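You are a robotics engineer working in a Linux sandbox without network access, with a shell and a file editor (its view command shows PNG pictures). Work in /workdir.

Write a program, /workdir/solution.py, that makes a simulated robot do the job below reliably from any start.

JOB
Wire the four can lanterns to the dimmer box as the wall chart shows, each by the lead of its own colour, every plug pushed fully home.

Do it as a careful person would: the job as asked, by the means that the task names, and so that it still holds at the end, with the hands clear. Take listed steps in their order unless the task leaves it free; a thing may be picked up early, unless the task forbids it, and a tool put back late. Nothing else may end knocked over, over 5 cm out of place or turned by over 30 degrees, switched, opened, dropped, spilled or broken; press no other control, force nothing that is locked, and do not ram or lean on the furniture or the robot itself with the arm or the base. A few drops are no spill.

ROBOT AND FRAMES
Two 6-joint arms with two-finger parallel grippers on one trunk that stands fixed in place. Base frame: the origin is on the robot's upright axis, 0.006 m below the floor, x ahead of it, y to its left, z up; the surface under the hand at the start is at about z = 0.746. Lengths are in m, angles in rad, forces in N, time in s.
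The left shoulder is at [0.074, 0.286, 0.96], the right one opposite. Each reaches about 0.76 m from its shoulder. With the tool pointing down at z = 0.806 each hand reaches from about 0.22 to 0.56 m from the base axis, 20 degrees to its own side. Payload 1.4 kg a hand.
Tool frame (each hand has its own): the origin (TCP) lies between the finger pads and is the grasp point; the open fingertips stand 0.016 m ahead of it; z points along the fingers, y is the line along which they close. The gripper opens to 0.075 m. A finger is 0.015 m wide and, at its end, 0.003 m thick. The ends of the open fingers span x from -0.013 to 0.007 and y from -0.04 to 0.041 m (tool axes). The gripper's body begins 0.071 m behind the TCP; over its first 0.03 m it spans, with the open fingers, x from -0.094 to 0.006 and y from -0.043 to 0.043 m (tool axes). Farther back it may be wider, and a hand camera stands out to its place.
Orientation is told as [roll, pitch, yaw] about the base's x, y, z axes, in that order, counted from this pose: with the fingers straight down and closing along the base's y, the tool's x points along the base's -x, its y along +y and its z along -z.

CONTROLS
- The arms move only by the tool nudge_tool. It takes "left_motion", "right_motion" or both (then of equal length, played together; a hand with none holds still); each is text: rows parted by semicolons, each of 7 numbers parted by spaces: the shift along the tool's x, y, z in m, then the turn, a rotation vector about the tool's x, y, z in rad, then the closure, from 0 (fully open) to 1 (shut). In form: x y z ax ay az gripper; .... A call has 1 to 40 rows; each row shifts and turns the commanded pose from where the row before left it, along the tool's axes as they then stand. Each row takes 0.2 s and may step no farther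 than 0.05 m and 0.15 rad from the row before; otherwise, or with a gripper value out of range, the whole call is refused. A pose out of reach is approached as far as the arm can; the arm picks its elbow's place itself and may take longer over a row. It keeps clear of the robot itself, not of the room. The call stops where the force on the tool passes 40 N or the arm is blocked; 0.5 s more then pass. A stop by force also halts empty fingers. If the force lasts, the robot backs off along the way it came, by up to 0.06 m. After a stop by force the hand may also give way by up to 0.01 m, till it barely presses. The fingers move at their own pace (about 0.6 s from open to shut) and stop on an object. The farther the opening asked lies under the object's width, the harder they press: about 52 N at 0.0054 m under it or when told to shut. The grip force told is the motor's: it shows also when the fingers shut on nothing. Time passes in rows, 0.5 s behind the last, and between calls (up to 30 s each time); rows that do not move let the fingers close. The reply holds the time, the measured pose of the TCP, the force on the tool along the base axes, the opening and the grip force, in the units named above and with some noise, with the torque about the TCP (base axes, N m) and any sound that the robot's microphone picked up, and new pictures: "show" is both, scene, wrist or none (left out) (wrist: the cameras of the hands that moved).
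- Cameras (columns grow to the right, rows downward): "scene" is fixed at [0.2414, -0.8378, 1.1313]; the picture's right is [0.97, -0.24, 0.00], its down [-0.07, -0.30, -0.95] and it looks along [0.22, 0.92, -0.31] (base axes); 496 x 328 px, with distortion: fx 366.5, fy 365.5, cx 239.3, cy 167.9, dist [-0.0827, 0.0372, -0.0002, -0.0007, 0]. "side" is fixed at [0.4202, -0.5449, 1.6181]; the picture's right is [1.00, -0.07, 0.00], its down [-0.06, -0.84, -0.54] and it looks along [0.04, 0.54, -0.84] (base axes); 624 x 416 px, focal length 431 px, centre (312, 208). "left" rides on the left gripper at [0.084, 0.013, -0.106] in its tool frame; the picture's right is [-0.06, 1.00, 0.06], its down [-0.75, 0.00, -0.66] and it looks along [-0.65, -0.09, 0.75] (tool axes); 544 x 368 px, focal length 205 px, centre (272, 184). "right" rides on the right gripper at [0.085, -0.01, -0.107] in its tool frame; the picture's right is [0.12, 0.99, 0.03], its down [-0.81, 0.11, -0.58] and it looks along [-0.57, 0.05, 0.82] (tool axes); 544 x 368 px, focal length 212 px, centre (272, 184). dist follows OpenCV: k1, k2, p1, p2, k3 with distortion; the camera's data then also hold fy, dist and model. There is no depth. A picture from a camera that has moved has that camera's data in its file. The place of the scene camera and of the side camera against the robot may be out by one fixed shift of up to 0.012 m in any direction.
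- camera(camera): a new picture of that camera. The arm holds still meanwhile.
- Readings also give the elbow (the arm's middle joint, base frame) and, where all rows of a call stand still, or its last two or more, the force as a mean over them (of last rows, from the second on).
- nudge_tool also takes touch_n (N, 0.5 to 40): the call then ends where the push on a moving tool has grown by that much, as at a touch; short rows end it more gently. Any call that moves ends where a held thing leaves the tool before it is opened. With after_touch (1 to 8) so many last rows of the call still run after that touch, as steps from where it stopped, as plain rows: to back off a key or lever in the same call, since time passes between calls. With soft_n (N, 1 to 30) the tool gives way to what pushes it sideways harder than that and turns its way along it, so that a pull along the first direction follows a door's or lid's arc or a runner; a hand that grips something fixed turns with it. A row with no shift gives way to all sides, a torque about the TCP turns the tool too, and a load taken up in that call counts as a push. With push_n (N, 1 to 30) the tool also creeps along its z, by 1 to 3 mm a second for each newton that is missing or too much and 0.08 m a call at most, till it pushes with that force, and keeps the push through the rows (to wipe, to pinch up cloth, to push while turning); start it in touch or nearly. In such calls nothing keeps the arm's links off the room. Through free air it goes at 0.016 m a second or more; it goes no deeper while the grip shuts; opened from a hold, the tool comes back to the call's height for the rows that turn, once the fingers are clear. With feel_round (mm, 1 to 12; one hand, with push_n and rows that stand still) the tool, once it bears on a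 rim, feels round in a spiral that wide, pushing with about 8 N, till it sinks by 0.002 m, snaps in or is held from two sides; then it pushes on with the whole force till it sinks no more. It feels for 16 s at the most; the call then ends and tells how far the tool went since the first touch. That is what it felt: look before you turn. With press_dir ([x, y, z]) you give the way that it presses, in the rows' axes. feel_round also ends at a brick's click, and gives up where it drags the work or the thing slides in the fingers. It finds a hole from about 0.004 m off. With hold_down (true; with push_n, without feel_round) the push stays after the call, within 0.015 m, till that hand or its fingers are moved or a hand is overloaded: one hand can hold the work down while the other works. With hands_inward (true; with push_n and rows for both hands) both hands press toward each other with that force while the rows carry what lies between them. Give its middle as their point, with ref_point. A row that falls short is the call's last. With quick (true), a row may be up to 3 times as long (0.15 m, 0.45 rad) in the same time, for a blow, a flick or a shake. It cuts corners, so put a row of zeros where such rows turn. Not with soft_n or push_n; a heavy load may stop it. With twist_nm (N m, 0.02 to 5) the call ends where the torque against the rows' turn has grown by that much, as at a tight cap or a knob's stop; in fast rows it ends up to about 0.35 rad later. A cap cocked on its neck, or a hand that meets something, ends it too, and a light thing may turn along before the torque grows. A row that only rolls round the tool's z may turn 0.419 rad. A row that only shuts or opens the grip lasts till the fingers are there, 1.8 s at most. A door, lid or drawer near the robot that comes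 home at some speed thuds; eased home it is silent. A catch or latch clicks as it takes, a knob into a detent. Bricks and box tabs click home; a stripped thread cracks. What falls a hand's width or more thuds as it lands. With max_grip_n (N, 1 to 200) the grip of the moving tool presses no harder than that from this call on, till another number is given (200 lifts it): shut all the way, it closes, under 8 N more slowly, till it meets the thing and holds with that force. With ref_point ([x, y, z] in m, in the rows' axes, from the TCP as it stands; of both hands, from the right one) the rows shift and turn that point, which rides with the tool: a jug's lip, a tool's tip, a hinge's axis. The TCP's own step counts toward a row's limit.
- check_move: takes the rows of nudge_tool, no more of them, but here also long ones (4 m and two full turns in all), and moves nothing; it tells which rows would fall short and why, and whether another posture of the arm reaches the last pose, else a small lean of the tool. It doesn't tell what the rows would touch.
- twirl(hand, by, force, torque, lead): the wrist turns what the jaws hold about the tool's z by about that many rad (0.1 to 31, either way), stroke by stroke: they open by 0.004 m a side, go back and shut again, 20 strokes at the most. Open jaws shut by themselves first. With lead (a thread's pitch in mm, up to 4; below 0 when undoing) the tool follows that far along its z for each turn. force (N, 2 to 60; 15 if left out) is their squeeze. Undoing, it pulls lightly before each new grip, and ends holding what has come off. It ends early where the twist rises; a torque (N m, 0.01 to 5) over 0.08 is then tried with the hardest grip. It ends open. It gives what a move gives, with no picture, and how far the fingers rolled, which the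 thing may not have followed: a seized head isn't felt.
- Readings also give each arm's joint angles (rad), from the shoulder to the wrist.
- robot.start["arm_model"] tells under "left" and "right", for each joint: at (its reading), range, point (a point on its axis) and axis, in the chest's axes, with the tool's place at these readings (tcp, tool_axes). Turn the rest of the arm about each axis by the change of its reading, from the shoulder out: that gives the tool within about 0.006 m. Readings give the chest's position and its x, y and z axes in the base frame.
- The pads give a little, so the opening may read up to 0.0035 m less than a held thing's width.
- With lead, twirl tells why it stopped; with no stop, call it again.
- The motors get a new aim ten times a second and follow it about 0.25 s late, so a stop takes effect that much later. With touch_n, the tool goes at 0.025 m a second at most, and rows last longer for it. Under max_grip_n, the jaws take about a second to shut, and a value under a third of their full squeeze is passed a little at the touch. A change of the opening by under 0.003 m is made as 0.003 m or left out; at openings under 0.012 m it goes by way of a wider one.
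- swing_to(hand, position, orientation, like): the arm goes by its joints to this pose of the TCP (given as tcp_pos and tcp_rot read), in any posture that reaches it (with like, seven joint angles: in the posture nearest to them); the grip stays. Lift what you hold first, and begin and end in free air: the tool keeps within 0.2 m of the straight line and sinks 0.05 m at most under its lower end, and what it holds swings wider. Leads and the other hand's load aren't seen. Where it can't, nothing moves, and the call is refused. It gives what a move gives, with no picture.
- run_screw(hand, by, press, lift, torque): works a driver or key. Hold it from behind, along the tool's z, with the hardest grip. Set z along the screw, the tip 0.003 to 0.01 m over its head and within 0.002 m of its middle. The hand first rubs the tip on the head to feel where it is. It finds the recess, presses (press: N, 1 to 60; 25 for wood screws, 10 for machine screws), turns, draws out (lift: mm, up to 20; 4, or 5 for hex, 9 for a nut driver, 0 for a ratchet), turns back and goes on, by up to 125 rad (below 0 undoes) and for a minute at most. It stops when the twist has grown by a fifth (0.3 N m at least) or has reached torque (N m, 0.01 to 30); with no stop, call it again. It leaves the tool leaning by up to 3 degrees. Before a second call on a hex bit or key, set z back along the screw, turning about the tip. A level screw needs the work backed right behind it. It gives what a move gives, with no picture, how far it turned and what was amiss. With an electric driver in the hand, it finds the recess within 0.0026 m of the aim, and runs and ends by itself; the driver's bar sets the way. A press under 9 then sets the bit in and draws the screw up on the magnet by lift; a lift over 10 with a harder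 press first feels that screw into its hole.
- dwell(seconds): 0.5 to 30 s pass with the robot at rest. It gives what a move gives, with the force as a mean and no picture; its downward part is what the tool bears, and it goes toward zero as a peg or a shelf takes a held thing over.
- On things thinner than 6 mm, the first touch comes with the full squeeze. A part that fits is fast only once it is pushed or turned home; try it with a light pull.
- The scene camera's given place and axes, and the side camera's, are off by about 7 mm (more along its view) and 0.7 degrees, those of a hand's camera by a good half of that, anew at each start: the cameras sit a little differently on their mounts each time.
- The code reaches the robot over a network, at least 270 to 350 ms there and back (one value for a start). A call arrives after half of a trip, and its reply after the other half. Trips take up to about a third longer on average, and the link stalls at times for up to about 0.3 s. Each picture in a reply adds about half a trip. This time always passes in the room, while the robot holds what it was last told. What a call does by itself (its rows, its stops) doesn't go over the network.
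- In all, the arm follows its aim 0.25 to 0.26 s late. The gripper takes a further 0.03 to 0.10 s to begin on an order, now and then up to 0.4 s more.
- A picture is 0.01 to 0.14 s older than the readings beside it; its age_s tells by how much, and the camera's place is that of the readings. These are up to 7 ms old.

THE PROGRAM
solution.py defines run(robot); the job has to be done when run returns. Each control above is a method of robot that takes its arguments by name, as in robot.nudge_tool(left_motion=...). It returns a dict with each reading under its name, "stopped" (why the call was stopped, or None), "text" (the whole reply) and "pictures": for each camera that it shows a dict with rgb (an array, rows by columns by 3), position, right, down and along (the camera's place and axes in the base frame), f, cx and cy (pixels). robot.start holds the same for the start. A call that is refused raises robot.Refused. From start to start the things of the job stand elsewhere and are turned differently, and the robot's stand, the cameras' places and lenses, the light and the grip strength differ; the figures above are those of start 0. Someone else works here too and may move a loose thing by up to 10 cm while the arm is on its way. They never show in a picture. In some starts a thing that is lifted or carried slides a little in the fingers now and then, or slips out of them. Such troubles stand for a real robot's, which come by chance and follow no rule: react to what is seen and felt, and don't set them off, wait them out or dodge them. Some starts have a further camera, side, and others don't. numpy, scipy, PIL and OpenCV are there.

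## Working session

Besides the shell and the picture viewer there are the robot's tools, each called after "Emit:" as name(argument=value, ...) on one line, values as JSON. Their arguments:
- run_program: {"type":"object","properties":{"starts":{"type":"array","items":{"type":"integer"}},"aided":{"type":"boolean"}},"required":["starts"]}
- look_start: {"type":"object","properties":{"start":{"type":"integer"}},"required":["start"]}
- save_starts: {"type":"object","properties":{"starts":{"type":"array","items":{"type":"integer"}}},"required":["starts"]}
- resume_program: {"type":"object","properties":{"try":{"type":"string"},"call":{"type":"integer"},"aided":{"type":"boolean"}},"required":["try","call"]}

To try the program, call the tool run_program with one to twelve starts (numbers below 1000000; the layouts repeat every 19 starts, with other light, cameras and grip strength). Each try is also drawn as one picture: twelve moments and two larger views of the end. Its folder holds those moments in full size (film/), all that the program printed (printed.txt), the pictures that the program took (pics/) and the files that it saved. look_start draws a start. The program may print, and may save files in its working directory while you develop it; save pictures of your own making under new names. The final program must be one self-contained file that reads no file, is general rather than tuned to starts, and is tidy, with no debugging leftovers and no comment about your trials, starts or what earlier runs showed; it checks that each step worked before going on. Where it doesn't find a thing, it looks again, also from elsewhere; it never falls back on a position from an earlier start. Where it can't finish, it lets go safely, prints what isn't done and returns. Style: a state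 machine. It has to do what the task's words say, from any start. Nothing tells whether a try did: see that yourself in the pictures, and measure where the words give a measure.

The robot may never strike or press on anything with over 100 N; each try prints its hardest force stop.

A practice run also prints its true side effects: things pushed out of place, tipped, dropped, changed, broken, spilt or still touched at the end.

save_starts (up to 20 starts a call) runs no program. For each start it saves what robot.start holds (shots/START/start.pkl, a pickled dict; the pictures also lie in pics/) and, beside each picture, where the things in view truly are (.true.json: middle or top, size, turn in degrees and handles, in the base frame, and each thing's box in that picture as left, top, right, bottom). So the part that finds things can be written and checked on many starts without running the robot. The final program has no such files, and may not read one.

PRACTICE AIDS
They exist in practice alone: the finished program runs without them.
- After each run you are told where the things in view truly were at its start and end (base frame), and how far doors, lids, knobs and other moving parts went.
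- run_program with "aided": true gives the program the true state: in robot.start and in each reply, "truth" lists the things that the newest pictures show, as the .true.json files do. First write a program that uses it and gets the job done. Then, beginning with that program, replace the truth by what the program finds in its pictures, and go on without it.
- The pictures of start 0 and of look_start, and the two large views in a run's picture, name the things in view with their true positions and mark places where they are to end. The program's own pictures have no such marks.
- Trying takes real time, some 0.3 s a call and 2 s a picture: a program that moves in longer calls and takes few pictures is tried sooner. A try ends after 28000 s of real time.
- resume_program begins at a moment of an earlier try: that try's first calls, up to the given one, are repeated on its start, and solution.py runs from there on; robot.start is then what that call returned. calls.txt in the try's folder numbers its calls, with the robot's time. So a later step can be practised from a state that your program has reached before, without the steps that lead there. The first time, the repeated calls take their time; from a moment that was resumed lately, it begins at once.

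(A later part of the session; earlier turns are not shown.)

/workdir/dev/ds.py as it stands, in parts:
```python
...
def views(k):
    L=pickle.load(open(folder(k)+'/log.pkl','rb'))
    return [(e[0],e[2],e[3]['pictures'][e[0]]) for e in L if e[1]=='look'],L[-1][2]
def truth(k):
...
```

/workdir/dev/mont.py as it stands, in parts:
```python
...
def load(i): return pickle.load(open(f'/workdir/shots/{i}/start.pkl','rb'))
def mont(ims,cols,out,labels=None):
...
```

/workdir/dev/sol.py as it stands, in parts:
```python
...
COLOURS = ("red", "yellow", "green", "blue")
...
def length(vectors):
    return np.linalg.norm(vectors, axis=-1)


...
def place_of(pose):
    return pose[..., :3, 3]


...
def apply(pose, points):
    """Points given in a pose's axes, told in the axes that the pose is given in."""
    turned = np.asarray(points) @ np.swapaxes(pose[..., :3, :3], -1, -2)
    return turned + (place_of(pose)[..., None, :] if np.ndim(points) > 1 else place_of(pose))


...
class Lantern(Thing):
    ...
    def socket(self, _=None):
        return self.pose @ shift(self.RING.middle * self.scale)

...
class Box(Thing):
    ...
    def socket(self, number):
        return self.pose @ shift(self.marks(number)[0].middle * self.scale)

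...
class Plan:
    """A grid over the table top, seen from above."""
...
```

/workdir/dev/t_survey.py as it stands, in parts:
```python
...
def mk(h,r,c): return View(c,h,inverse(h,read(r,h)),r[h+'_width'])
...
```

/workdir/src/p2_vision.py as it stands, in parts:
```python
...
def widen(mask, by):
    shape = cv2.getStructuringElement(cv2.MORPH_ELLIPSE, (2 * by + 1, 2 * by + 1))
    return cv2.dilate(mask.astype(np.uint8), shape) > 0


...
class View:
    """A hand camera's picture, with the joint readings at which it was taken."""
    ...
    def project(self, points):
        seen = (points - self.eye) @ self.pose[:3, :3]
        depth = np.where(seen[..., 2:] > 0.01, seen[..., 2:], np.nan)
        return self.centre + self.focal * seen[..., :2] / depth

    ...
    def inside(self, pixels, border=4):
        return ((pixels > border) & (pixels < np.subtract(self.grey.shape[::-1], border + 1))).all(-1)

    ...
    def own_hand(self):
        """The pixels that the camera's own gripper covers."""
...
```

```bash
cd /workdir && cat dev/xl.py dev/ds.py dev/t_survey.py && cat solution.py && ls runs | tail -30 && ls dev
```

```text
"""experiment helpers"""
import numpy as np, time, os, pickle
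from scipy.spatial.transform import Rotation as Rot
np.set_printoptions(precision=4,suppress=True,linewidth=200)
R0=np.diag([-1.,1,-1])
def rot(rpy): return Rot.from_euler('xyz',rpy).as_matrix()@R0
def rpy(R): return Rot.from_matrix(R@R0).as_euler('xyz')
def rv(R): return Rot.from_matrix(R).as_rotvec()
def ex(v): return Rot.from_rotvec(v).as_matrix()
LOG=[]
class Hand:
    def __init__(s,robot,h):
        s.robot=robot;s.h=h;s.r=robot.start
        s.g=1.0 if s.r[h+'_grip_force']>5 else max(0,1-s.r[h+'_width']/0.075)
    @property
    def p(s): return np.array(s.r[s.h+'_tcp_pos'])
    @property
    def R(s): return rot(s.r[s.h+'_tcp_rot'])
    @property
    def F(s): return np.array(s.r[s.h+'_wrist_force'])
    def rows(s,rows,show='none',**k):
        txt=';'.join(' '.join('%.5f'%v for v in r) for r in rows)
        s.r=s.robot.nudge_tool(**{s.h+'_motion':txt},show=show,**k)
        LOG.append((s.h,rows,k,s.r))
        x=s.extra()
        if x: print('   !',x)
        return s.r
    def extra(s):
        std=('time_s','left_','right_','chest','left joints','right joints','pictures')
        return [l for l in s.r['text'].split('\n') if not l.startswith(std) or l.split(':')[0].split('_',1)[-1] not in ('s','tcp_pos','tcp_rot','wrist_force','moment','width','grip_force','joint angles','elbow') and l.startswith(('left_','right_'))]
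    def delta(s,d,w=(0,0,0),g=None,step=0.03,astep=0.1,n=None,hold=0,**k):
        if g is not None: s.g=g
        d=np.array(d,float);w=np.array(w,float)
        n=n or int(max(np.linalg.norm(d)/step,np.linalg.norm(w)/astep))+1
        rows=[];Rc=s.R
        for i in range(n):
            rows.append([*(Rc.T@d/n),*(w/n),s.g]); Rc=Rc@ex(w/n)
        rows+=[[0]*6+[s.g]]*hold
        return s.rows(rows,**k)
    def go(s,p,R,it=1,tol=0.001,show='none',**k):
        if np.ndim(R)==1: R=rot(R)
        for i in range(it):
            e=np.array(p)-s.p; w=rv(s.R.T@R)
            if i and np.linalg.norm(e)<tol and np.linalg.norm(w)<0.02: break
            r=s.delta(e,w,**k)
        if show!='none': return s.look()
        return s.r
    def look(s,cam=None):
        r=s.robot.camera(camera=cam or s.h); LOG.append((s.h,'look',s.r,r)); return r
    def grip(s,g,**k): return s.delta([0,0,0],g=g,hold=1,**k)
    def say(s,t=''):
        print(t,s.h,'t',s.r['time_s'],'p',s.p,'rpy',s.r[s.h+'_tcp_rot'],'F',s.F,'w',s.r[s.h+'_width'],'gf',s.r[s.h+'_grip_force'])
def things(r,name): return [t for t in r['truth'] if t['name']==name]
def save(): pickle.dump(LOG,open('log.pkl','wb'))
from kin import *
def pose(head,lean,roll=0):
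    """tool axes: heading of the plug, lean forward, roll about the heading"""
    return Rz(head)@Rx(roll)@Ry(-lean)@R0
class Arm(Hand):
    def __init__(s,robot,h):
        Hand.__init__(s,robot,h); s.sync()
        s.b=np.array([9,17,16,17,15,12])*1e-3; s.bias=np.zeros(6)
        f='/workdir/dev/resume.pkl'
        if s.r['time_s']>0 and os.path.exists(f):
            for e in pickle.load(open(f,'rb')):
                if e[0]==h and e[1]=='cmd' and e[2]<=s.r['time_s']+0.3: s.cp,s.cR,s.g=e[3]
    def sync(s): s.cp,s.cR=s.p,s.R
    @property
    def q(s): return ik(s.h,s.p,s.R)
    @property
    def qc(s): return ik(s.h,s.cp,s.cR)
    def rows(s,rows,**k):
        r=Hand.rows(s,rows,**k)
        for x in rows: s.cp=s.cp+s.cR@x[:3]; s.cR=s.cR@ex(x[3:6])
        if 'now the measured' in r['text']: s.sync()
        LOG.append((s.h,'cmd',r['time_s'],(s.cp,s.cR,s.g)))
        return r
    def extra(s): return [l for l in Hand.extra(s) if 'mean force' not in l]
    def send(s,Q,hold=1,**k):
        rows=[];p,R=s.cp,s.cR
        for q in Q:
            p1,R1,_,_=fk(s.h,q)
            w=rv(R.T@R1); m=int(max(np.linalg.norm(p1-p)/0.049,np.linalg.norm(w)/0.149))+1
            d=(p1-p)/m
            for i in range(m): rows.append([*(R.T@d),*(w/m),s.g]); R=R@ex(w/m)
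            p,R=p1,R1
        rows+=[[0]*6+[s.g]]*hold
        for i in range(0,len(rows),40): r=s.rows(rows[i:i+40],**k)
        return r
    def move(s,p,R,g=None,step=0.03,astep=0.1,it=1,tol=0.0008,**k):
        if g is not None: s.g=g
        p=np.array(p,float)
        for t in range(it):
            p0,R0_=s.p,s.R; w=rv(R0_.T@R)
            if t and np.linalg.norm(p-p0)<tol and np.linalg.norm(w)<0.015: break
            n=int(max(np.linalg.norm(p-p0)/step,np.linalg.norm(w)/astep))+1
            qp=s.q; off=s.qc-qp; Q=[]
            for i in range(1,n+1):
                q=ik(s.h,p0+(p-p0)*i/n,R0_@ex(w*i/n))
                assert q is not None and (q>LO).all() and (q<HI).all(),('unreachable',q)
                d=q-qp; want=s.bias+np.sign(d)*s.b
                if t: want=np.where(np.sign(d)*(off-want)>0,off,want)
                off=np.where(abs(d)>0.0015,want,off); Q.append(q+off); qp=q
            r=s.send(Q,**k)
            if r['stopped']: break
        return s.r
    def say(s,t=''):
        print(t,s.h[0],'t',s.r['time_s'],'p',s.p,'rpy',s.r[s.h+'_tcp_rot'],'F',s.r.get(s.h+'_mean force',s.F),'w',s.r[s.h+'_width'],'gf',s.r[s.h+'_grip_force'],'dq',np.round((s.qc-s.q)*1000).astype(int))
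def plug(r,col,near):
    t=min(things(r,col+' plug'),key=lambda t:np.linalg.norm(np.array(t['centre'])-near)); p=np.array(t['centre'])
    L=things(r,col+' lead')[0]
    q=min([np.array(x) for x in L['corners']],key=lambda q:abs(np.linalg.norm(q-p)-.021))
    return p,(p-q)/np.linalg.norm(p-q),t
def quiet(f):
    def run(robot):
        import sys,traceback
        o=sys.stdout; sys.stdout=open('out.txt','w',buffering=1)
        try: f(robot)
        except Exception: traceback.print_exc(file=sys.stdout)
        finally: save(); sys.stdout=o
    return run
K=np.array([80,80,80,13,10,10.])
def force_q(H,q,F): return jac(H.h,q)[:3].T@F/K
def force_at(H,q,F,r):
    J=jac(H.h,q); return (J[:3].T@F+J[3:].T@np.cross(r,F))/K
"""survey dataset"""
import pickle,glob,numpy as np,os,json
def folder(k): return glob.glob(f'/workdir/runs/02[23]_start{190+k}')[0]
def views(k):
    L=pickle.load(open(folder(k)+'/log.pkl','rb'))
    return [(e[0],e[2],e[3]['pictures'][e[0]]) for e in L if e[1]=='look'],L[-1][2]
def truth(k):
    f=f'/workdir/dev/truth_{k}.json'
    if os.path.exists(f): return json.load(open(f))
    L=pickle.load(open(folder(k)+'/log.pkl','rb')); T={}
    for e in L:
        if e[1]=='look':
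            for t in e[3]['truth']:
                if 'plug' in t['name']:
                    P=T.setdefault(t['name'],[])
                    if all(np.linalg.norm(np.subtract(t['centre'],p['centre']))>.03 for p in P): P.append(t)
                else: T.setdefault(t['name'],t)
    for c in ('red','yellow','green','blue'):
        for t in T[c+' plug']:
            p=np.array(t['centre']); q=min([np.array(x) for x in T[c+' lead']['corners']],key=lambda q:abs(np.linalg.norm(q-p)-.021))
            t['head']=float(np.arctan2(*(p-q)[[1,0]]))
    json.dump(T,open(f,'w')); return T
import os; os.environ['OMP_NUM_THREADS']='1'; os.environ['OPENBLAS_NUM_THREADS']='1'
from sol import *
import ds,sys,time,pickle
np.set_printoptions(precision=1,suppress=True,linewidth=200)
def read(r,h):
    T=shift(r[h+'_tcp_pos']); T[:3,:3]=Rotation.from_euler('xyz',r[h+'_tcp_rot']).as_matrix(); return T@FINGERS_DOWN
def mk(h,r,c): return View(c,h,inverse(h,read(r,h)),r[h+'_width'])
def load(k,use=(0,1,2,3,4,5,7)):
    V,st=ds.views(k); S=Scene(0.741)
    for h in HANDS: S.mounts[h]=true_mount([mk(h,st,st['pictures'][h])])
    return S,[mk(*v) for i,v in enumerate(V) if i//2 in use]
def report(k,S):
    T=ds.truth(k); E=[];A=[];P=[];B=[]
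    for t in S.standing:
        n='dimmer box' if t is S.box else t.colour+' can lantern'
        if n in T: E.append(t.place[:2]-T[n]['centre'][:2]); A.append(np.degrees(wrap(t.heading-np.radians(T[n]['yaw']+90))))
    for p in S.plugs:
        t=min(T[p.colour+' plug'],key=lambda t:length(p.place-t['centre'])); P.append(length((p.place-t['centre'])[:2]-np.mean(E,0))); B.append(np.degrees(wrap(p.heading-t['head'])))
    return f"{k} tab {1000*(S.table-T['blue can lantern']['foot_top_z'][0]):.1f} s {S.scale/(T['blue can lantern']['size'][2]/.167):.3f} shift {np.mean(E,0)*1000} dev {length(E-np.mean(E,0)).max()*1000:.1f} yaw {np.array(A)} plugs {len(P)} {max(P)*1000:.1f} {max(np.abs(B)):.0f}"
def one(k):
    S,views=load(k); t=time.time(); ok=S.survey(views)
    if not ok: return f'{k} failed'
    o=report(k,S)+f' box {S.likeness:.2f} plug {min(s[1] if len(s)>1 else 0 for s in S.scores)} false {max([s[2] for s in S.scores if len(s)>2]+[0])} t {time.time()-t:.0f}'
    S.last=None; S.plan=None; S.leads={c:np.uint8(g*255) for c,g in S.leads.items()}; pickle.dump(S,open(f'scene_{k}.pkl','wb')); return o
if __name__=='__main__':
    from multiprocessing import Pool
    cv2.setNumThreads(1)
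    for o in Pool(2).imap(one,[int(a) for a in sys.argv[1:]] or range(19)): print(o,flush=True)
import sys; sys.path.insert(0,'/workdir/dev')
from xl import *
VIEWS=[((0.28,-0.17,0.98),0,0.0),((0.32,-0.38,1.0),0,0.1),((0.45,-0.36,1.04),0,0.3),((0.45,-0.14,1.04),0.1,0.35),((0.42,-0.16,1.0),0,0.85),
((0.35,-0.13,0.9),0.1,0.6),((0.35,-0.17,0.9),-0.5,0.5),((0.33,-0.45,0.92),0.5,0.45),((0.44,-0.44,1.02),1.2,0.25)]
@quiet
def run(robot):
    t0=time.time(); print(time.ctime())
    A=[Arm(robot,'right'),Arm(robot,'left')]
    for H in A:
        s=SG[H.h]; H.b*=0.7
        p,hd,ln=VIEWS[0]; p=np.array(p)*[1,s,1]; R=pose(hd*s,ln)
        try:
            H.r=robot.swing_to(hand=H.h,position=list(p),orientation=list(rpy(R))); H.cp,H.cR=p,R; print(H.extra())
        except robot.Refused as e: print(e)
        H.say()
    for p,hd,ln in VIEWS:
        for H in A:
            s=SG[H.h]; ro=-0.3*s*(hd>1)
            H.move(np.array(p)*[1,s,1],pose(hd*s,ln,ro),g=1,step=0.04,astep=0.13,hold=2); H.say(); H.look()
    LOG.append(('start','start',robot.start))
    print(time.time()-t0)
if __name__=='__main__':
    for p,hd,ln in VIEWS: print(margin('right',p,pose(hd,ln,-0.3*(hd>1))))
011_start11
012_start11
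013_start11
014_start11
015_start11
016_start11
017_start11
018_start11
019_start11
020_start11
021_start11
022_start190
022_start191
022_start192
022_start193
022_start194
022_start195
022_start196
022_start197
022_start198
022_start199
023_start200
023_start201
023_start202
023_start203
023_start204
023_start205
023_start206
023_start207
023_start208
__pycache__
build.py
ds.py
fit0.pkl
fit0.py
fit1.py
fit2.py
kin.py
last.sh
layouts.py
mont.py
mp.py
ov.py
resume.pkl
scene_0.pkl
scene_1.pkl
scene_10.pkl
scene_11.pkl
scene_12.pkl
scene_13.pkl
scene_14.pkl
scene_15.pkl
scene_16.pkl
scene_17.pkl
scene_18.pkl
scene_2.pkl
scene_3.pkl
scene_4.pkl
scene_5.pkl
scene_6.pkl
scene_7.pkl
scene_8.pkl
scene_9.pkl
sol.py
t_col.py
t_hand.py
t_survey.py
t_tex.py
t_tip.py
tex_front.png
tex_lan.png
tex_top.png
truth.py
truth_0.json
truth_1.json
truth_10.json
truth_11.json
truth_12.json
truth_13.json
truth_14.json
truth_15.json
truth_16.json
truth_17.json
truth_18.json
truth_2.json
truth_3.json
truth_4.json
truth_5.json
truth_6.json
truth_7.json
truth_8.json
truth_9.json
xl.py
zoom.py
```

```bash
cd /workdir/dev && cat layouts.py mont.py mp.py zoom.py last.sh; ls /tmp/*.png | head -30; cat truth_0.json | head -c 3500
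```

```text
import json,glob,os,numpy as np,cv2,sys
sys.path.insert(0,'/workdir/dev')
from mont import mont
def layout(k):
    T={}
    for d in os.listdir('/workdir/shots'):
        if int(d)%19!=k: continue
        for f in glob.glob(f'/workdir/shots/{d}/pics/*.true.json'):
            for t in json.load(open(f))['things']:
                key=t['name']
                if 'plug' in key: key+=str(round(t['centre'][1],2))
                T[key]=t
    f=f'/workdir/dev/extra_{k}.json'
    if os.path.exists(f):
        for t in json.load(open(f)):
            if 'plug' not in t['name']: T.setdefault(t['name'],t)
    return T
COL=dict(red=(220,30,30),yellow=(220,190,0),green=(0,150,0),blue=(30,60,230),dimmer=(90,90,90))
def draw(k):
    S=480
    im=np.full((330,480,3),255,np.uint8)
    def px(p): return (int(240-p[1]*S*0.95),int(330-(p[0]-0.08)*S*0.95))
    for x in np.arange(0.1,0.8,0.1): cv2.line(im,px((x,-.6)),px((x,.6)),(230,230,230))
    for y in np.arange(-0.5,0.51,0.1): cv2.line(im,px((0,y)),px((1,y)),(230,230,230))
    T=layout(k)
    for t in T.values():
        c=COL[t['name'].split()[0]]; p=np.array(t['centre'][:2])
        if 'lantern' in t['name'] or 'box' in t['name']:
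            a=np.radians(t['yaw']); u=np.array([np.cos(a),np.sin(a)]); n=np.array([u[1],-u[0]])
            w,d=t['size'][0]/2,t['size'][1]/2
            cv2.polylines(im,[np.array([px(p+u*w*i+n*d*j) for i,j in[(1,1),(1,-1),(-1,-1),(-1,1)]])],True,c,2,cv2.LINE_AA)
            if 'box' in t['name']:
                for o,cc in zip([-1.5,-.5,.5,1.5],['green','red','blue','yellow']):
                    cv2.line(im,px(p+n*d+u*o*.034),px(p+n*(d+.04)+u*o*.034),COL[cc],3,cv2.LINE_AA)
            else: cv2.line(im,px(p+n*d),px(p+n*(d+.04)),c,3,cv2.LINE_AA)
        elif 'plug' in t['name']:
            L=T[t['name'].split()[0]+' lead']
            q=min([np.array(x[:2]) for x in L['corners']],key=lambda q:abs(np.linalg.norm(q-p)-.021))
            cv2.line(im,px(q),px(p+(p-q)),c,5,cv2.LINE_AA); cv2.line(im,px(q),px(L['centre']),c,1,cv2.LINE_AA)
    return im
if __name__=='__main__':
    mont([draw(k) for k in range(19)],4,'/workdir/view/m.png',list(range(19)))
    for k in range(19): print(k,len(layout(k)))
import pickle,sys,cv2,numpy as np
def load(i): return pickle.load(open(f'/workdir/shots/{i}/start.pkl','rb'))
def mont(ims,cols,out,labels=None):
    h=max(i.shape[0] for i in ims); w=max(i.shape[1] for i in ims)
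    rows=(len(ims)+cols-1)//cols
    M=np.zeros((rows*h,cols*w,3),np.uint8)
    for k,i in enumerate(ims):
        if i.ndim==2: i=np.dstack([i]*3)
        i=np.ascontiguousarray(i).copy()
        if labels: cv2.putText(i,str(labels[k]),(4,16),0,0.55,(255,0,255),2)
        M[k//cols*h:k//cols*h+i.shape[0],k%cols*w:k%cols*w+i.shape[1]]=i
    cv2.imwrite(out,M[...,::-1])
if __name__=='__main__':
    S=[load(i) for i in range(19)]
    for c in ['scene','side','left','right']:
        mont([s['pictures'][c]['rgb'] for s in S[:9]],3,f'view/{c}_a.png',list(range(9)))
        mont([s['pictures'][c]['rgb'] for s in S[9:]],3,f'view/{c}_b.png',list(range(9,19)))
import sys,cv2,glob,os
sys.path.insert(0,'/workdir/dev')
from mont import mont
out=sys.argv[1]; cols=int(sys.argv[2]); fs=sys.argv[3:]
ims=[cv2.imread(f)[...,::-1] for f in fs]
ims=[i[::-1,::-1] if ('left' in f or 'right' in f) else i for i,f in zip(ims,fs)]
mont(ims,cols,out,[os.path.basename(f)[:-4] for f in fs])
import sys,cv2,numpy as np
sys.path.insert(0,'/workdir/dev')
from mont import mont
def crop(f,x,y,w,h,z,grid=True):
    im=cv2.imread(f)[::-1,::-1,::-1] if isinstance(f,str) else f
    c=cv2.resize(np.ascontiguousarray(im[y:y+h,x:x+w]),None,fx=z,fy=z,interpolation=cv2.INTER_CUBIC)
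    if grid:
        for u in range((x+9)//10*10,x+w,10):
            cv2.line(c,(int((u-x+.5)*z),0),(int((u-x+.5)*z),6),(255,0,255))
            if u%20==0: cv2.putText(c,str(u),(int((u-x)*z)-10,18),0,.35,(255,0,255))
        for v in range((y+9)//10*10,y+h,10):
            cv2.line(c,(0,int((v-y+.5)*z)),(6,int((v-y+.5)*z)),(255,0,255))
            if v%20==0: cv2.putText(c,str(v),(8,int((v-y+.5)*z)+4),0,.35,(255,0,255))
    return c
cd /workdir; rm -f view/m.png; d=$(ls -d runs/* | sort -t/ -k2 -n | tail -1); echo $d; cut -c1-${2:-260} $d/out.txt; python3 dev/mp.py view/m.png ${1:-3} $(ls $d/pics/*.png | grep -v 000_) 2>/dev/null
{"green lead": {"name": "green lead", "centre": [0.277, -0.073, 0.748], "corners": [[0.289, -0.274, 0.752], [0.267, 0.128, 0.752], [0.267, 0.128, 0.752], [0.289, -0.274, 0.752]], "top_z": 0.752}, "green plug": [{"name": "green plug", "centre": [0.262, 0.149, 0.752], "size": [0.012, 0.012, 0.047], "yaw": -49.0, "tilt": 90, "foot_top_z": [0.746, 0.758], "head": 1.8045395076637982}, {"name": "green plug", "centre": [0.297, -0.294, 0.752], "size": [0.012, 0.012, 0.047], "yaw": -118.0, "tilt": 90, "foot_top_z": [0.746, 0.758], "head": -1.1902899496825308}], "red lead": {"name": "red lead", "centre": [0.292, 0.013, 0.75], "corners": [[0.347, -0.154, 0.752], [0.337, 0.207, 0.752], [0.337, 0.207, 0.752], [0.299, -0.138, 0.748]], "top_z": 0.752}, "red plug": [{"name": "red plug", "centre": [0.349, 0.225, 0.752], "size": [0.012, 0.012, 0.047], "yaw": -158.0, "tilt": 90, "foot_top_z": [0.746, 0.758], "head": 0.9827937232473312}, {"name": "red plug", "centre": [0.368, -0.16, 0.752], "size": [0.012, 0.012, 0.047], "yaw": 8.0, "tilt": 90, "foot_top_z": [0.746, 0.758], "head": -0.27829965900511133}], "blue lead": {"name": "blue lead", "centre": [0.484, 0.119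, 0.748], "corners": [[0.442, -0.085, 0.752], [0.502, 0.316, 0.752], [0.502, 0.316, 0.752], [0.442, -0.085, 0.752]], "top_z": 0.752}, "blue plug": [{"name": "blue plug", "centre": [0.502, 0.337, 0.752], "size": [0.012, 0.012, 0.047], "yaw": -23.0, "tilt": 90, "foot_top_z": [0.746, 0.758], "head": 1.5707963267948966}, {"name": "blue plug", "centre": [0.438, -0.106, 0.752], "size": [0.012, 0.012, 0.047], "yaw": 141.0, "tilt": 90, "foot_top_z": [0.746, 0.758], "head": -1.7590178320996677}], "yellow lead": {"name": "yellow lead", "centre": [0.401, -0.141, 0.748], "corners": [[0.477, -0.325, 0.752], [0.477, -0.325, 0.752], [0.323, 0.041, 0.752], [0.323, 0.041, 0.752]], "top_z": 0.752}, "yellow plug": [{"name": "yellow plug", "centre": [0.326, 0.062, 0.752], "size": [0.012, 0.012, 0.047], "yaw": -39.0, "tilt": 90, "foot_top_z": [0.746, 0.758], "head": 1.4288992721907325}, {"name": "yellow plug", "centre": [0.475, -0.346, 0.752], "size": [0.012, 0.012, 0.047], "yaw": -41.0, "tilt": 90, "foot_top_z": [0.746, 0.758], "head": -1.6657480331376533}], "red can lantern": {"name": "red can lantern", "centre": [0.428, 0.224, 0.832], "size": [0.085, 0.085, 0.171], "yaw": -77.0, "tilt": 0, "foot_top_z": [0.746, 0.917]}, "yellow can lantern": {"name": "yellow can lantern", "centre": [0.543, 0.134, 0.832], "size": [0.085, 0.085, 0.171], "yaw": -65.0, "tilt": 1, "foot_top_z": [0.746, 0.918]}, "dimmer box": {"name": "dimmer box", "centre": [0.538, -0.063, 0.785], "size": [0.167, 0.098, 0.079], "yaw": -66.0, "tilt": 0, "foot_top_z": [0.746, 0.825]}, "green can lantern": {"name": "green can lantern", "centre": [0.592, -0.215, 0.832], "size": [0.085, 0.085, 0.171], "yaw": -52.0, "tilt": 0, "foot_top_z": [0.746, 0.917]}, "blue can lantern": {"name": "blue can lantern", "centre": [0.597, -0.376, 0.832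], "size": [0.085, 0.085, 0.171], "yaw": -139.0, "tilt": 0, "foot_top_z": [0.746, 0.917]}}ls: cannot access '/tmp/*.png': No such file or directory
```

View /workdir/start0/pics/000_side.png

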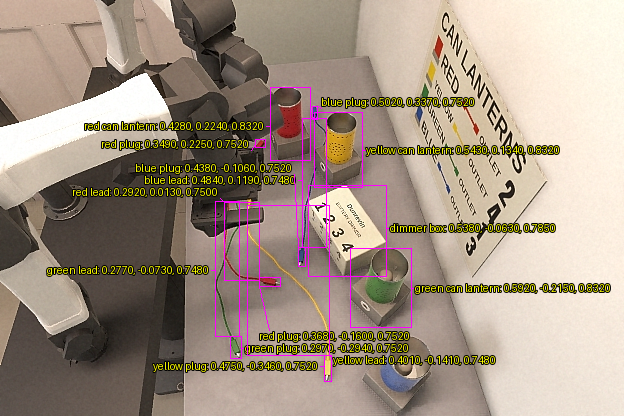

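```bash
cd /workdir/dev && cat > draw.py <<'EOF'
from sol import *
import pickle
from mont import mont
COL=dict(red=(220,30,30),yellow=(220,190,0),green=(0,150,0),blue=(30,60,230),box=(90,90,90))
CH=dict(red=2,yellow=4,green=1,blue=3)
def scene(k):
    S=pickle.load(open(f'/workdir/dev/scene_{k}.pkl','rb')); S.plan=Plan(0.001); S.leads={c:g.astype(np.float32)/255 for c,g in S.leads.items()}; return S
def draw(S,z=0.5,extra=()):
    im=np.full(S.plan.spots.shape[:2]+(3,),255,np.float32)
    for c,g in S.leads.items():
        g=np.clip(g*1.5,0,1)[...,None]; im=im*(1-g)+g*COL[c]
    im=np.ascontiguousarray(im.astype(np.uint8))
    px=lambda p:tuple(np.round((np.array(p[:2])-Plan.LOW)/0.001).astype(int)[::-1].tolist())
    for x in np.arange(0.1,0.8,0.1): cv2.line(im,px((x,-.6)),px((x,.6)),(220,220,220))
    for y in np.arange(-0.5,0.51,0.1): cv2.line(im,px((0,y)),px((1,y)),(220,220,220) if abs(y)>.01 else (120,120,120))
    for t in S.standing:
        dx,dy=t.SOLIDS[0][:2]
        cv2.polylines(im,[np.array([px(apply(t.frame,(dx*i,dy*j,0))) for i,j in[(1,1),(1,-1),(-1,-1),(-1,1)]])],True,COL[t.colour],3,cv2.LINE_AA)
        for c in (CH if t is S.box else [t.colour]):
            s=t.socket(CH[c]); cv2.line(im,px(place_of(s)),px(apply(s,-0.012*X)),COL[c],6,cv2.LINE_AA)
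    for p in S.plugs: cv2.arrowedLine(im,px(apply(p.frame,-0.02*X)),px(apply(p.frame,0.035*X)),(0,0,0),2,cv2.LINE_AA,tipLength=.3)
    for pts,c in extra:
        for p in pts: cv2.circle(im,px(p),2,c,-1)
    return cv2.resize(im[::-1,::-1][:,70:-70],None,fx=z,fy=z,interpolation=cv2.INTER_AREA)
if __name__=='__main__':
    mont([draw(scene(k)) for k in range(9)],3,'/workdir/view/a.png',list(range(9)))
    mont([draw(scene(k)) for k in range(9,19)],3,'/workdir/view/b.png',list(range(9,19)))
EOF
python3 draw.py
```

```text
(no output)
```

View /workdir/view/a.png

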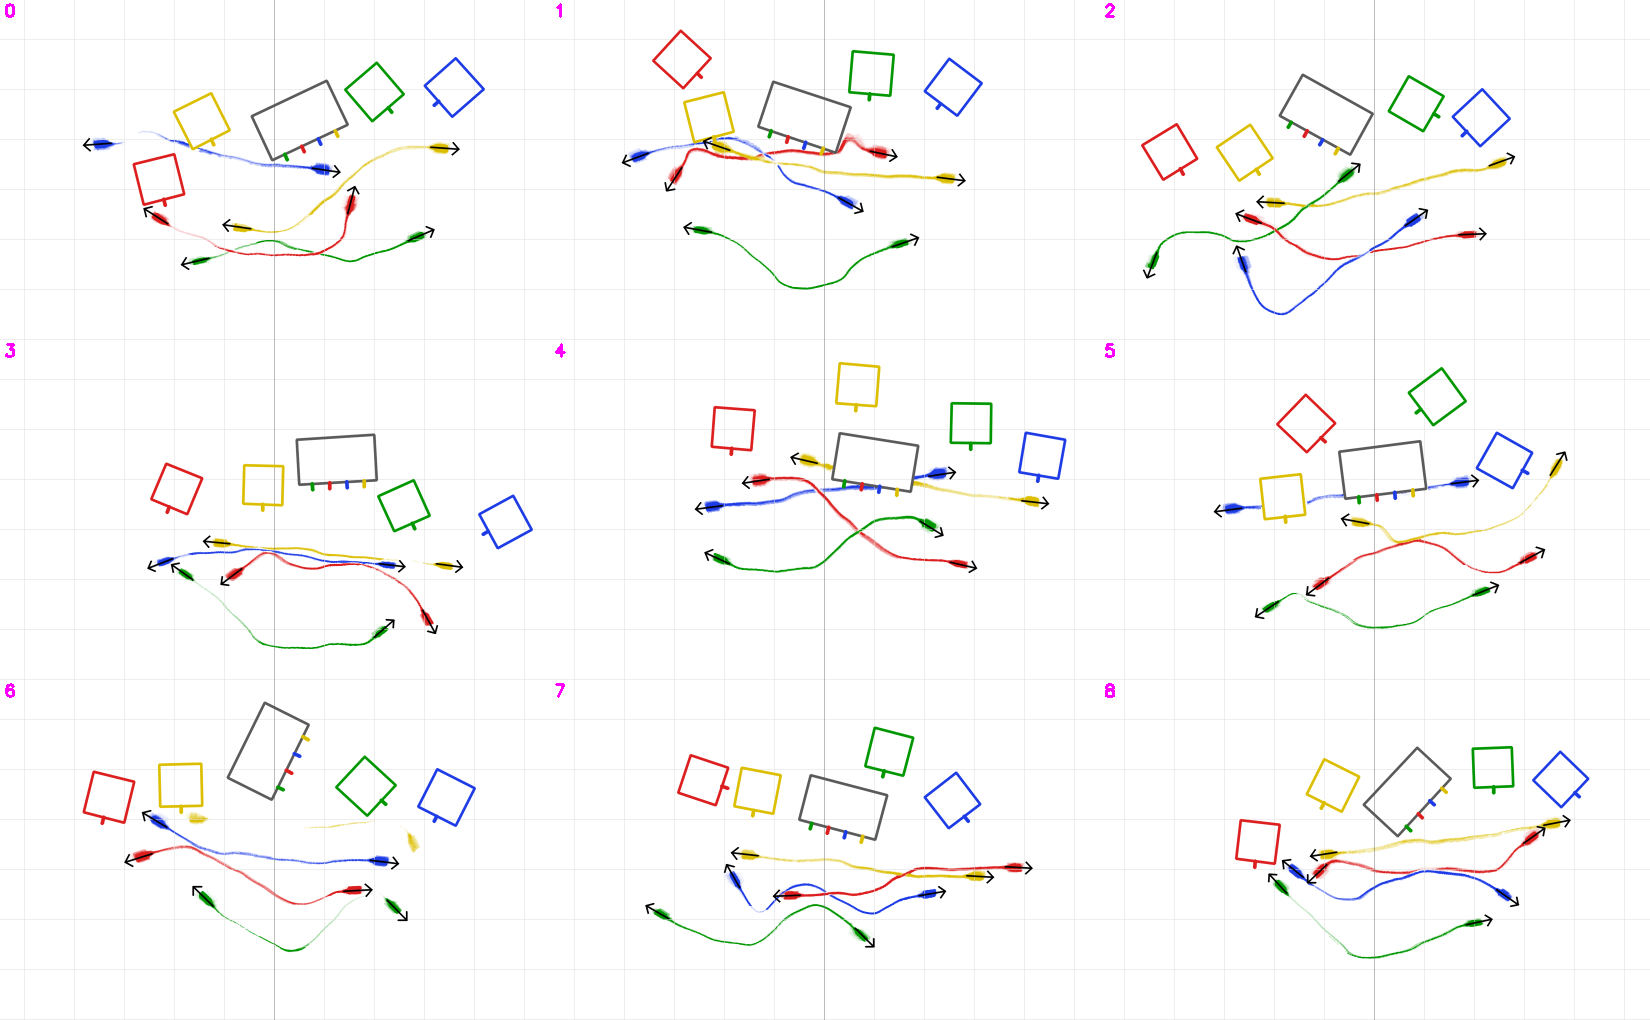

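View /workdir/view/b.png

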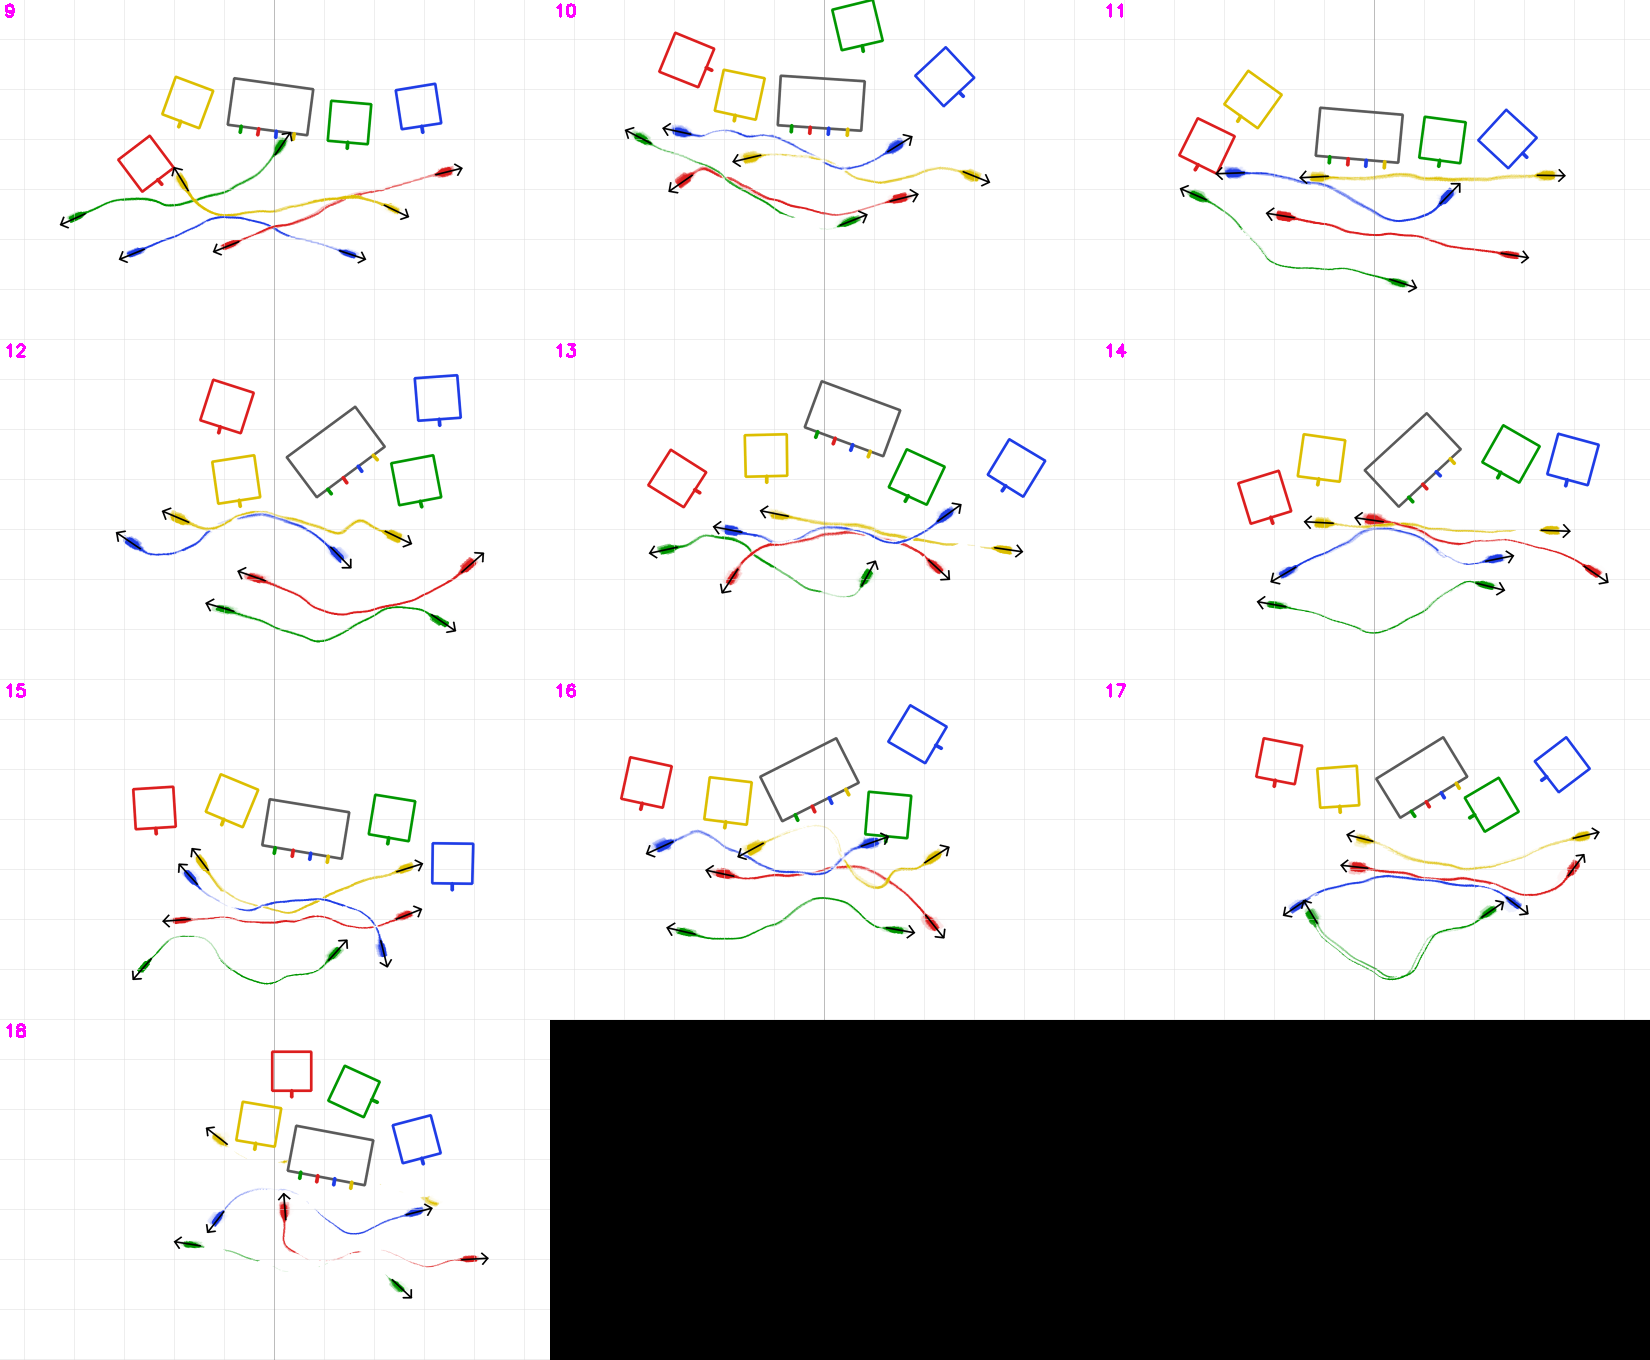

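```bash
cd /workdir/dev && cat > t_y.py <<'EOF'
from t_survey import *
from mont import mont
ims=[]
for k,idx in ((6,(4,7)),(18,(4,7))):
    S,V=load(k)
    for i in idx:
        v=V[i]; im=np.clip(v.image,0,255).astype(np.uint8); m=im.copy()
        for c,col in dict(red=(255,0,0),yellow=(255,128,0),green=(0,255,0),blue=(0,0,255)).items(): m[v.masks[c]]=col
        ims+=[im[::-1,::-1],m[::-1,::-1]]
mont(ims,2,'/workdir/view/a.png')
for k in (0,1,4,5,18):
    T=ds.truth(k); print(k,[(n,t['tilt'],t['foot_top_z']) for n,t in T.items() if 'lantern' in n or 'box' in n])
EOF
python3 t_y.py
```

```text
0 [('red can lantern', 0, [0.746, 0.917]), ('yellow can lantern', 1, [0.746, 0.918]), ('dimmer box', 0, [0.746, 0.825]), ('green can lantern', 0, [0.746, 0.917]), ('blue can lantern', 0, [0.746, 0.917])]
1 [('yellow can lantern', 0, [0.748, 0.915]), ('dimmer box', 0, [0.748, 0.826]), ('blue can lantern', 0, [0.748, 0.915]), ('green can lantern', 0, [0.748, 0.915]), ('red can lantern', 0, [0.748, 0.915])]
4 [('dimmer box', 2, [0.741, 0.822]), ('red can lantern', 0, [0.742, 0.905]), ('green can lantern', 0, [0.742, 0.905]), ('blue can lantern', 0, [0.742, 0.905]), ('yellow can lantern', 0, [0.742, 0.905])]
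5 [('yellow can lantern', 2, [0.746, 0.915]), ('dimmer box', 1, [0.746, 0.824]), ('blue can lantern', 0, [0.747, 0.912]), ('red can lantern', 0, [0.747, 0.912]), ('green can lantern', 0, [0.747, 0.912])]
18 [('dimmer box', 2, [0.731, 0.808]), ('blue can lantern', 0, [0.732, 0.892]), ('yellow can lantern', 0, [0.732, 0.892]), ('green can lantern', 0, [0.732, 0.892]), ('red can lantern', 0, [0.732, 0.892])]
```

View /workdir/view/a.png

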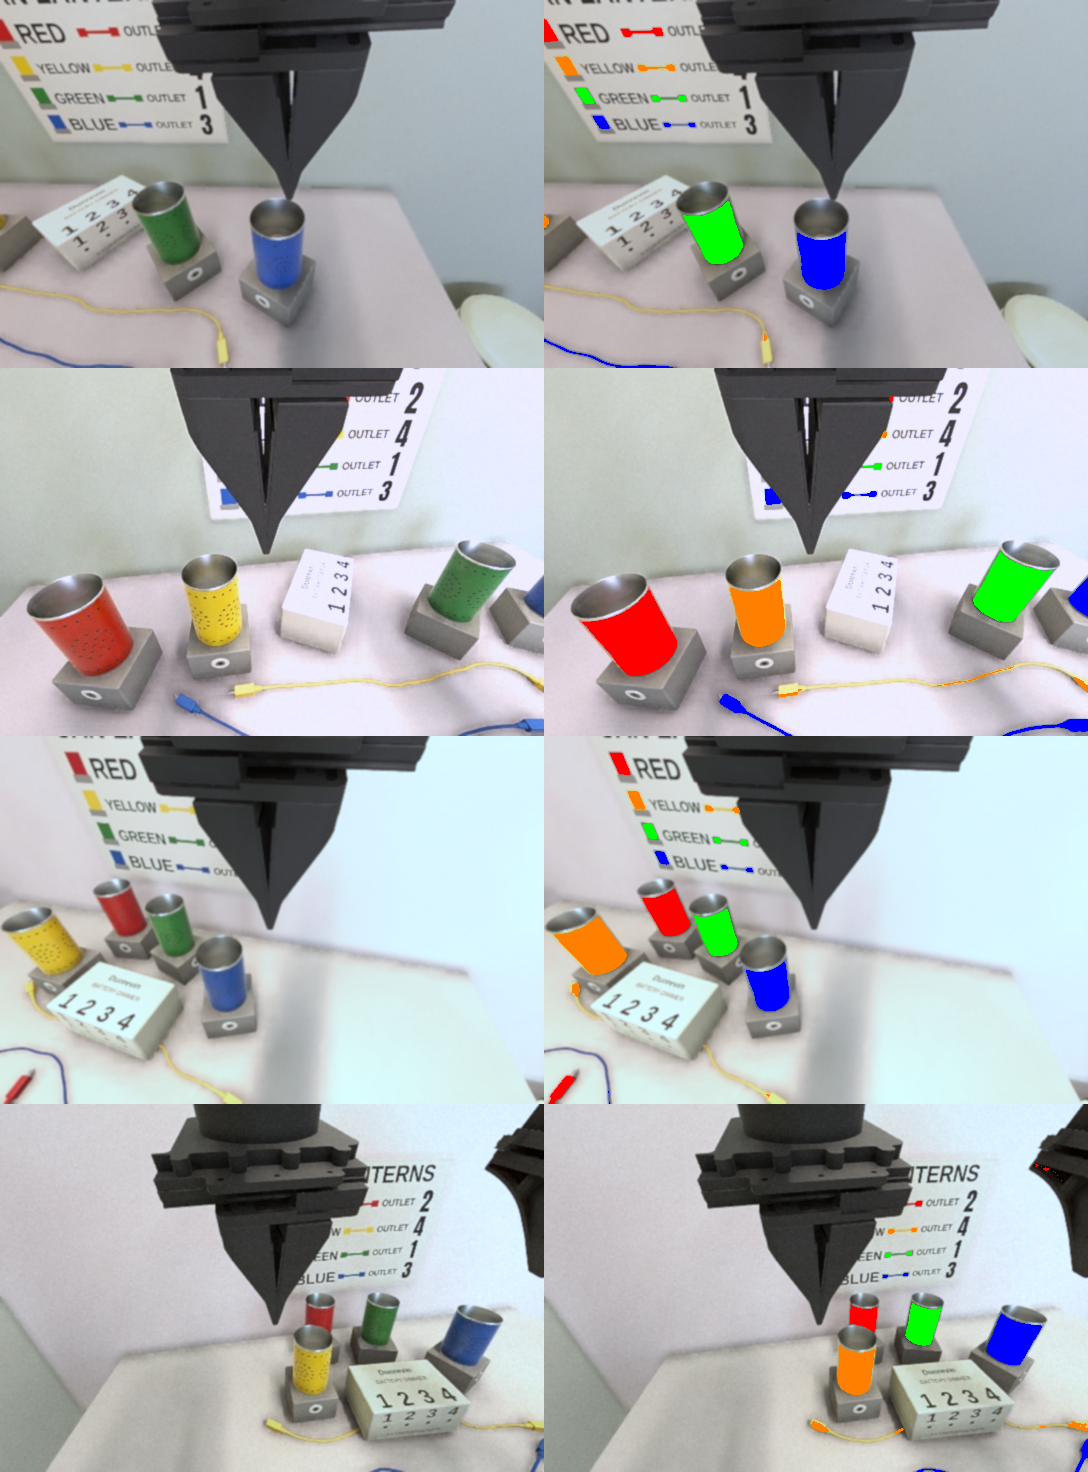

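```bash
cd /workdir/dev && cat > t_y2.py <<'EOF'
from t_survey import *
F=pickle.load(open('fit0.pkl','rb'))
def chroma(v):
    r,g,b=np.moveaxis(np.log(v.image+12),2,0); return (r-g)/2**.5+1j*(r+g-2*b)/6**.5
np.set_printoptions(precision=2)
for k in range(19):
    V,st=ds.views(k); T=ds.truth(k); out={c:[] for c in COLOURS}; tab=[]
    for i,x in enumerate(V):
        v=mk(*x); C=F[(k,i)]['C']
        v.pose=C if np.shape(C)==(4,4) else None
        ch=chroma(v); own=widen(View(x[2],x[0],v.joints,v.opening).own_hand(),6)
        for c in COLOURS:
            for t in T[c+' plug']:
                p=v.project(np.array(t['centre'])+[0,0,.003])
                if v.inside(p) and length(v.eye-t['centre'])<0.36:
                    u,w=np.round(p).astype(int)
                    if not own[w,u] and abs(ch[w,u])>.1: out[c].append((np.angle(ch[w,u],deg=True),abs(ch[w,u]),v.grey[w,u]))
        P=v.project(np.array([(x,y,t['centre'][2]-.006) for x in np.arange(.22,.42,.02) for y in np.arange(-.4,.4,.02)])); P=P[v.inside(P)].astype(int)
        P=P[~own[P[:,1],P[:,0]]&(v.grey[P[:,1],P[:,0]]>70)]; tab+=list(ch[P[:,1],P[:,0]])
    tab=np.array(tab)
    s=f'{k} tab im {np.percentile(tab.imag,[10,50,90])} re {np.percentile(tab.real,[10,50,90])}'
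    for c in ('yellow','green'):
        o=np.array(out[c]); s+=f' | {c[0]} hue {np.percentile(o[:,0],[15,85]).round()} s {np.percentile(o[:,1],[15,50])} g {np.median(o[:,2]):.0f}'
    print(s)
EOF
python3 t_y2.py
```

```text
Traceback (most recent call last):
AttributeError: 'tuple' object has no attribute 'shape'

During handling of the above exception, another exception occurred:

Traceback (most recent call last):
  File "/workdir/dev/t_y2.py", line 10, in <module>
    v.pose=C if np.shape(C)==(4,4) else None
                ~~~~~~~~^^^
ValueError: setting an array element with a sequence. The requested array has an inhomogeneous shape after 1 dimensions. The detected shape was (5,) + inhomogeneous part.
```

```bash
cd /workdir/dev && python3 -c "
import pickle
F=pickle.load(open('fit0.pkl','rb')); print(F[(0,0)]['C'])"; grep -n "def proj" -A5 fit0.py ov.py | head -30
```

```text
(array([ 0.19713786, -0.1629836 ,  1.07611192]), array([[-0.10448719,  0.990975  , -0.08435664],
       [ 0.7056531 ,  0.13371315,  0.69586558],
       [ 0.70082516,  0.01311675, -0.71317175]]), 201.8, 272.0, 184.0)
ov.py:4:def proj(C,P):
ov.py-5-    p,R,f,cx,cy=C; X=(np.array(P)-p)@R.T; return np.stack([cx-.5+f*X[...,0]/X[...,2],cy-.5+f*X[...,1]/X[...,2]],-1),X[...,2]
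ov.py-6-def poly(im,C,P,col=(255,0,255),closed=True):
ov.py-7-    q,z=proj(C,P)
ov.py-8-    if z.min()>0.03: cv2.polylines(im,[np.round(q*16).astype(np.int32)],closed,col,1,cv2.LINE_AA,4)
ov.py-9-def draw(im,C,T):
```

```bash
cd /workdir/dev && sed -i 's/        v.pose=C if.*/        v.pose=shift(C[0]); v.pose[:3,:3]=C[1].T/' t_y2.py && python3 t_y2.py
```

```text
Traceback (most recent call last):
  File "/workdir/dev/t_y2.py", line 9, in <module>
    v=mk(*x); C=F[(k,i)]['C']
                ~^^^^^^^
KeyError: (0, 4)
```

```bash
cd /workdir/dev && sed -i 's/^        v=mk(\*x); C=/        if (k,i) not in F: continue\n        v=mk(*x); C=/' t_y2.py && python3 t_y2.py
```

```text
0 tab im [-0.02  0.    0.04] re [-0.01 -0.    0.01] | y hue [87. 90.] s [0.48 0.57] g 182 | g hue [147. 152.] s [0.3  0.41] g 103
1 tab im [0.   0.02 0.05] re [-0.    0.01  0.03] | y hue [88. 89.] s [0.59 0.63] g 182 | g hue [154. 154.] s [0.39 0.39] g 90
2 tab im [-0.02 -0.    0.02] re [-0.01  0.    0.02] | y hue [84. 87.] s [0.66 0.86] g 158 | g hue [141. 151.] s [0.36 0.45] g 104
3 tab im [-0.05 -0.01  0.02] re [0.01 0.02 0.05] | y hue [88. 90.] s [0.72 0.77] g 169 | g hue [144. 144.] s [0.36 0.36] g 87
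4 tab im [-0.01  0.    0.01] re [-0.    0.01  0.02] | y hue [95. 95.] s [0.65 0.65] g 189 | g hue [142. 145.] s [0.51 0.53] g 95
5 tab im [-0.    0.02  0.04] re [-0.02 -0.01  0.  ] | y hue [90. 96.] s [0.39 0.58] g 196 | g hue [152. 153.] s [0.31 0.31] g 103
6 tab im [-0.1  -0.    0.03] re [-0.01  0.02  0.03] | y hue [91. 93.] s [0.39 0.44] g 203 | g hue [145. 147.] s [0.35 0.38] g 130
7 tab im [-0.01  0.    0.03] re [-0.01  0.    0.01] | y hue [86. 92.] s [0.57 0.66] g 173 | g hue [149. 149.] s [0.34 0.37] g 115
8 tab im [-0.02  0.01  0.04] re [-0.01 -0.    0.01] | y hue [91. 91.] s [0.5 0.5] g 184 | g hue [148. 151.] s [0.41 0.44] g 84
9 tab im [0.   0.03 0.08] re [-0.01  0.01  0.03] | y hue [84. 85.] s [0.79 1.21] g 128 | g hue [154. 158.] s [0.39 0.41] g 97
10 tab im [-0.04 -0.01  0.04] re [-0.    0.01  0.03] | y hue [85. 86.] s [0.65 0.66] g 181 | g hue [151. 151.] s [0.42 0.42] g 102
11 tab im [-0.01  0.01  0.05] re [-0.02 -0.    0.01] | y hue [91. 94.] s [0.54 0.59] g 189 | g hue [151. 156.] s [0.4  0.45] g 109
12 tab im [-0.02 -0.    0.02] re [-0.02 -0.    0.01] | y hue [85. 88.] s [0.66 0.86] g 168 | g hue [148. 152.] s [0.26 0.32] g 109
13 tab im [0.01 0.06 0.11] re [-0.01 -0.    0.02] | y hue [90. 93.] s [0.39 0.44] g 182 | g hue [154. 155.] s [0.36 0.38] g 94
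14 tab im [-0.02 -0.    0.02] re [-0.    0.01  0.02] | y hue [93. 97.] s [0.5  0.56] g 197 | g hue [147. 151.] s [0.34 0.35] g 108
15 tab im [-0.    0.02  0.04] re [-0.    0.03  0.05] | y hue [85. 88.] s [0.58 0.72] g 152 | g hue [155. 156.] s [0.33 0.37] g 105
16 tab im [-0.05 -0.02  0.03] re [-0.    0.02  0.04] | y hue [86. 89.] s [0.66 0.84] g 163 | g hue [148. 148.] s [0.41 0.42] g 95
17 tab im [-0.02  0.    0.03] re [-0.01  0.01  0.04] | y hue [93. 97.] s [0.43 0.47] g 194 | g hue [151. 155.] s [0.34 0.36] g 105
18 tab im [-0.02  0.    0.02] re [-0.04  0.    0.02] | y hue [94. 95.] s [0.34 0.34] g 192 | g hue [150. 150.] s [0.25 0.25] g 106
```

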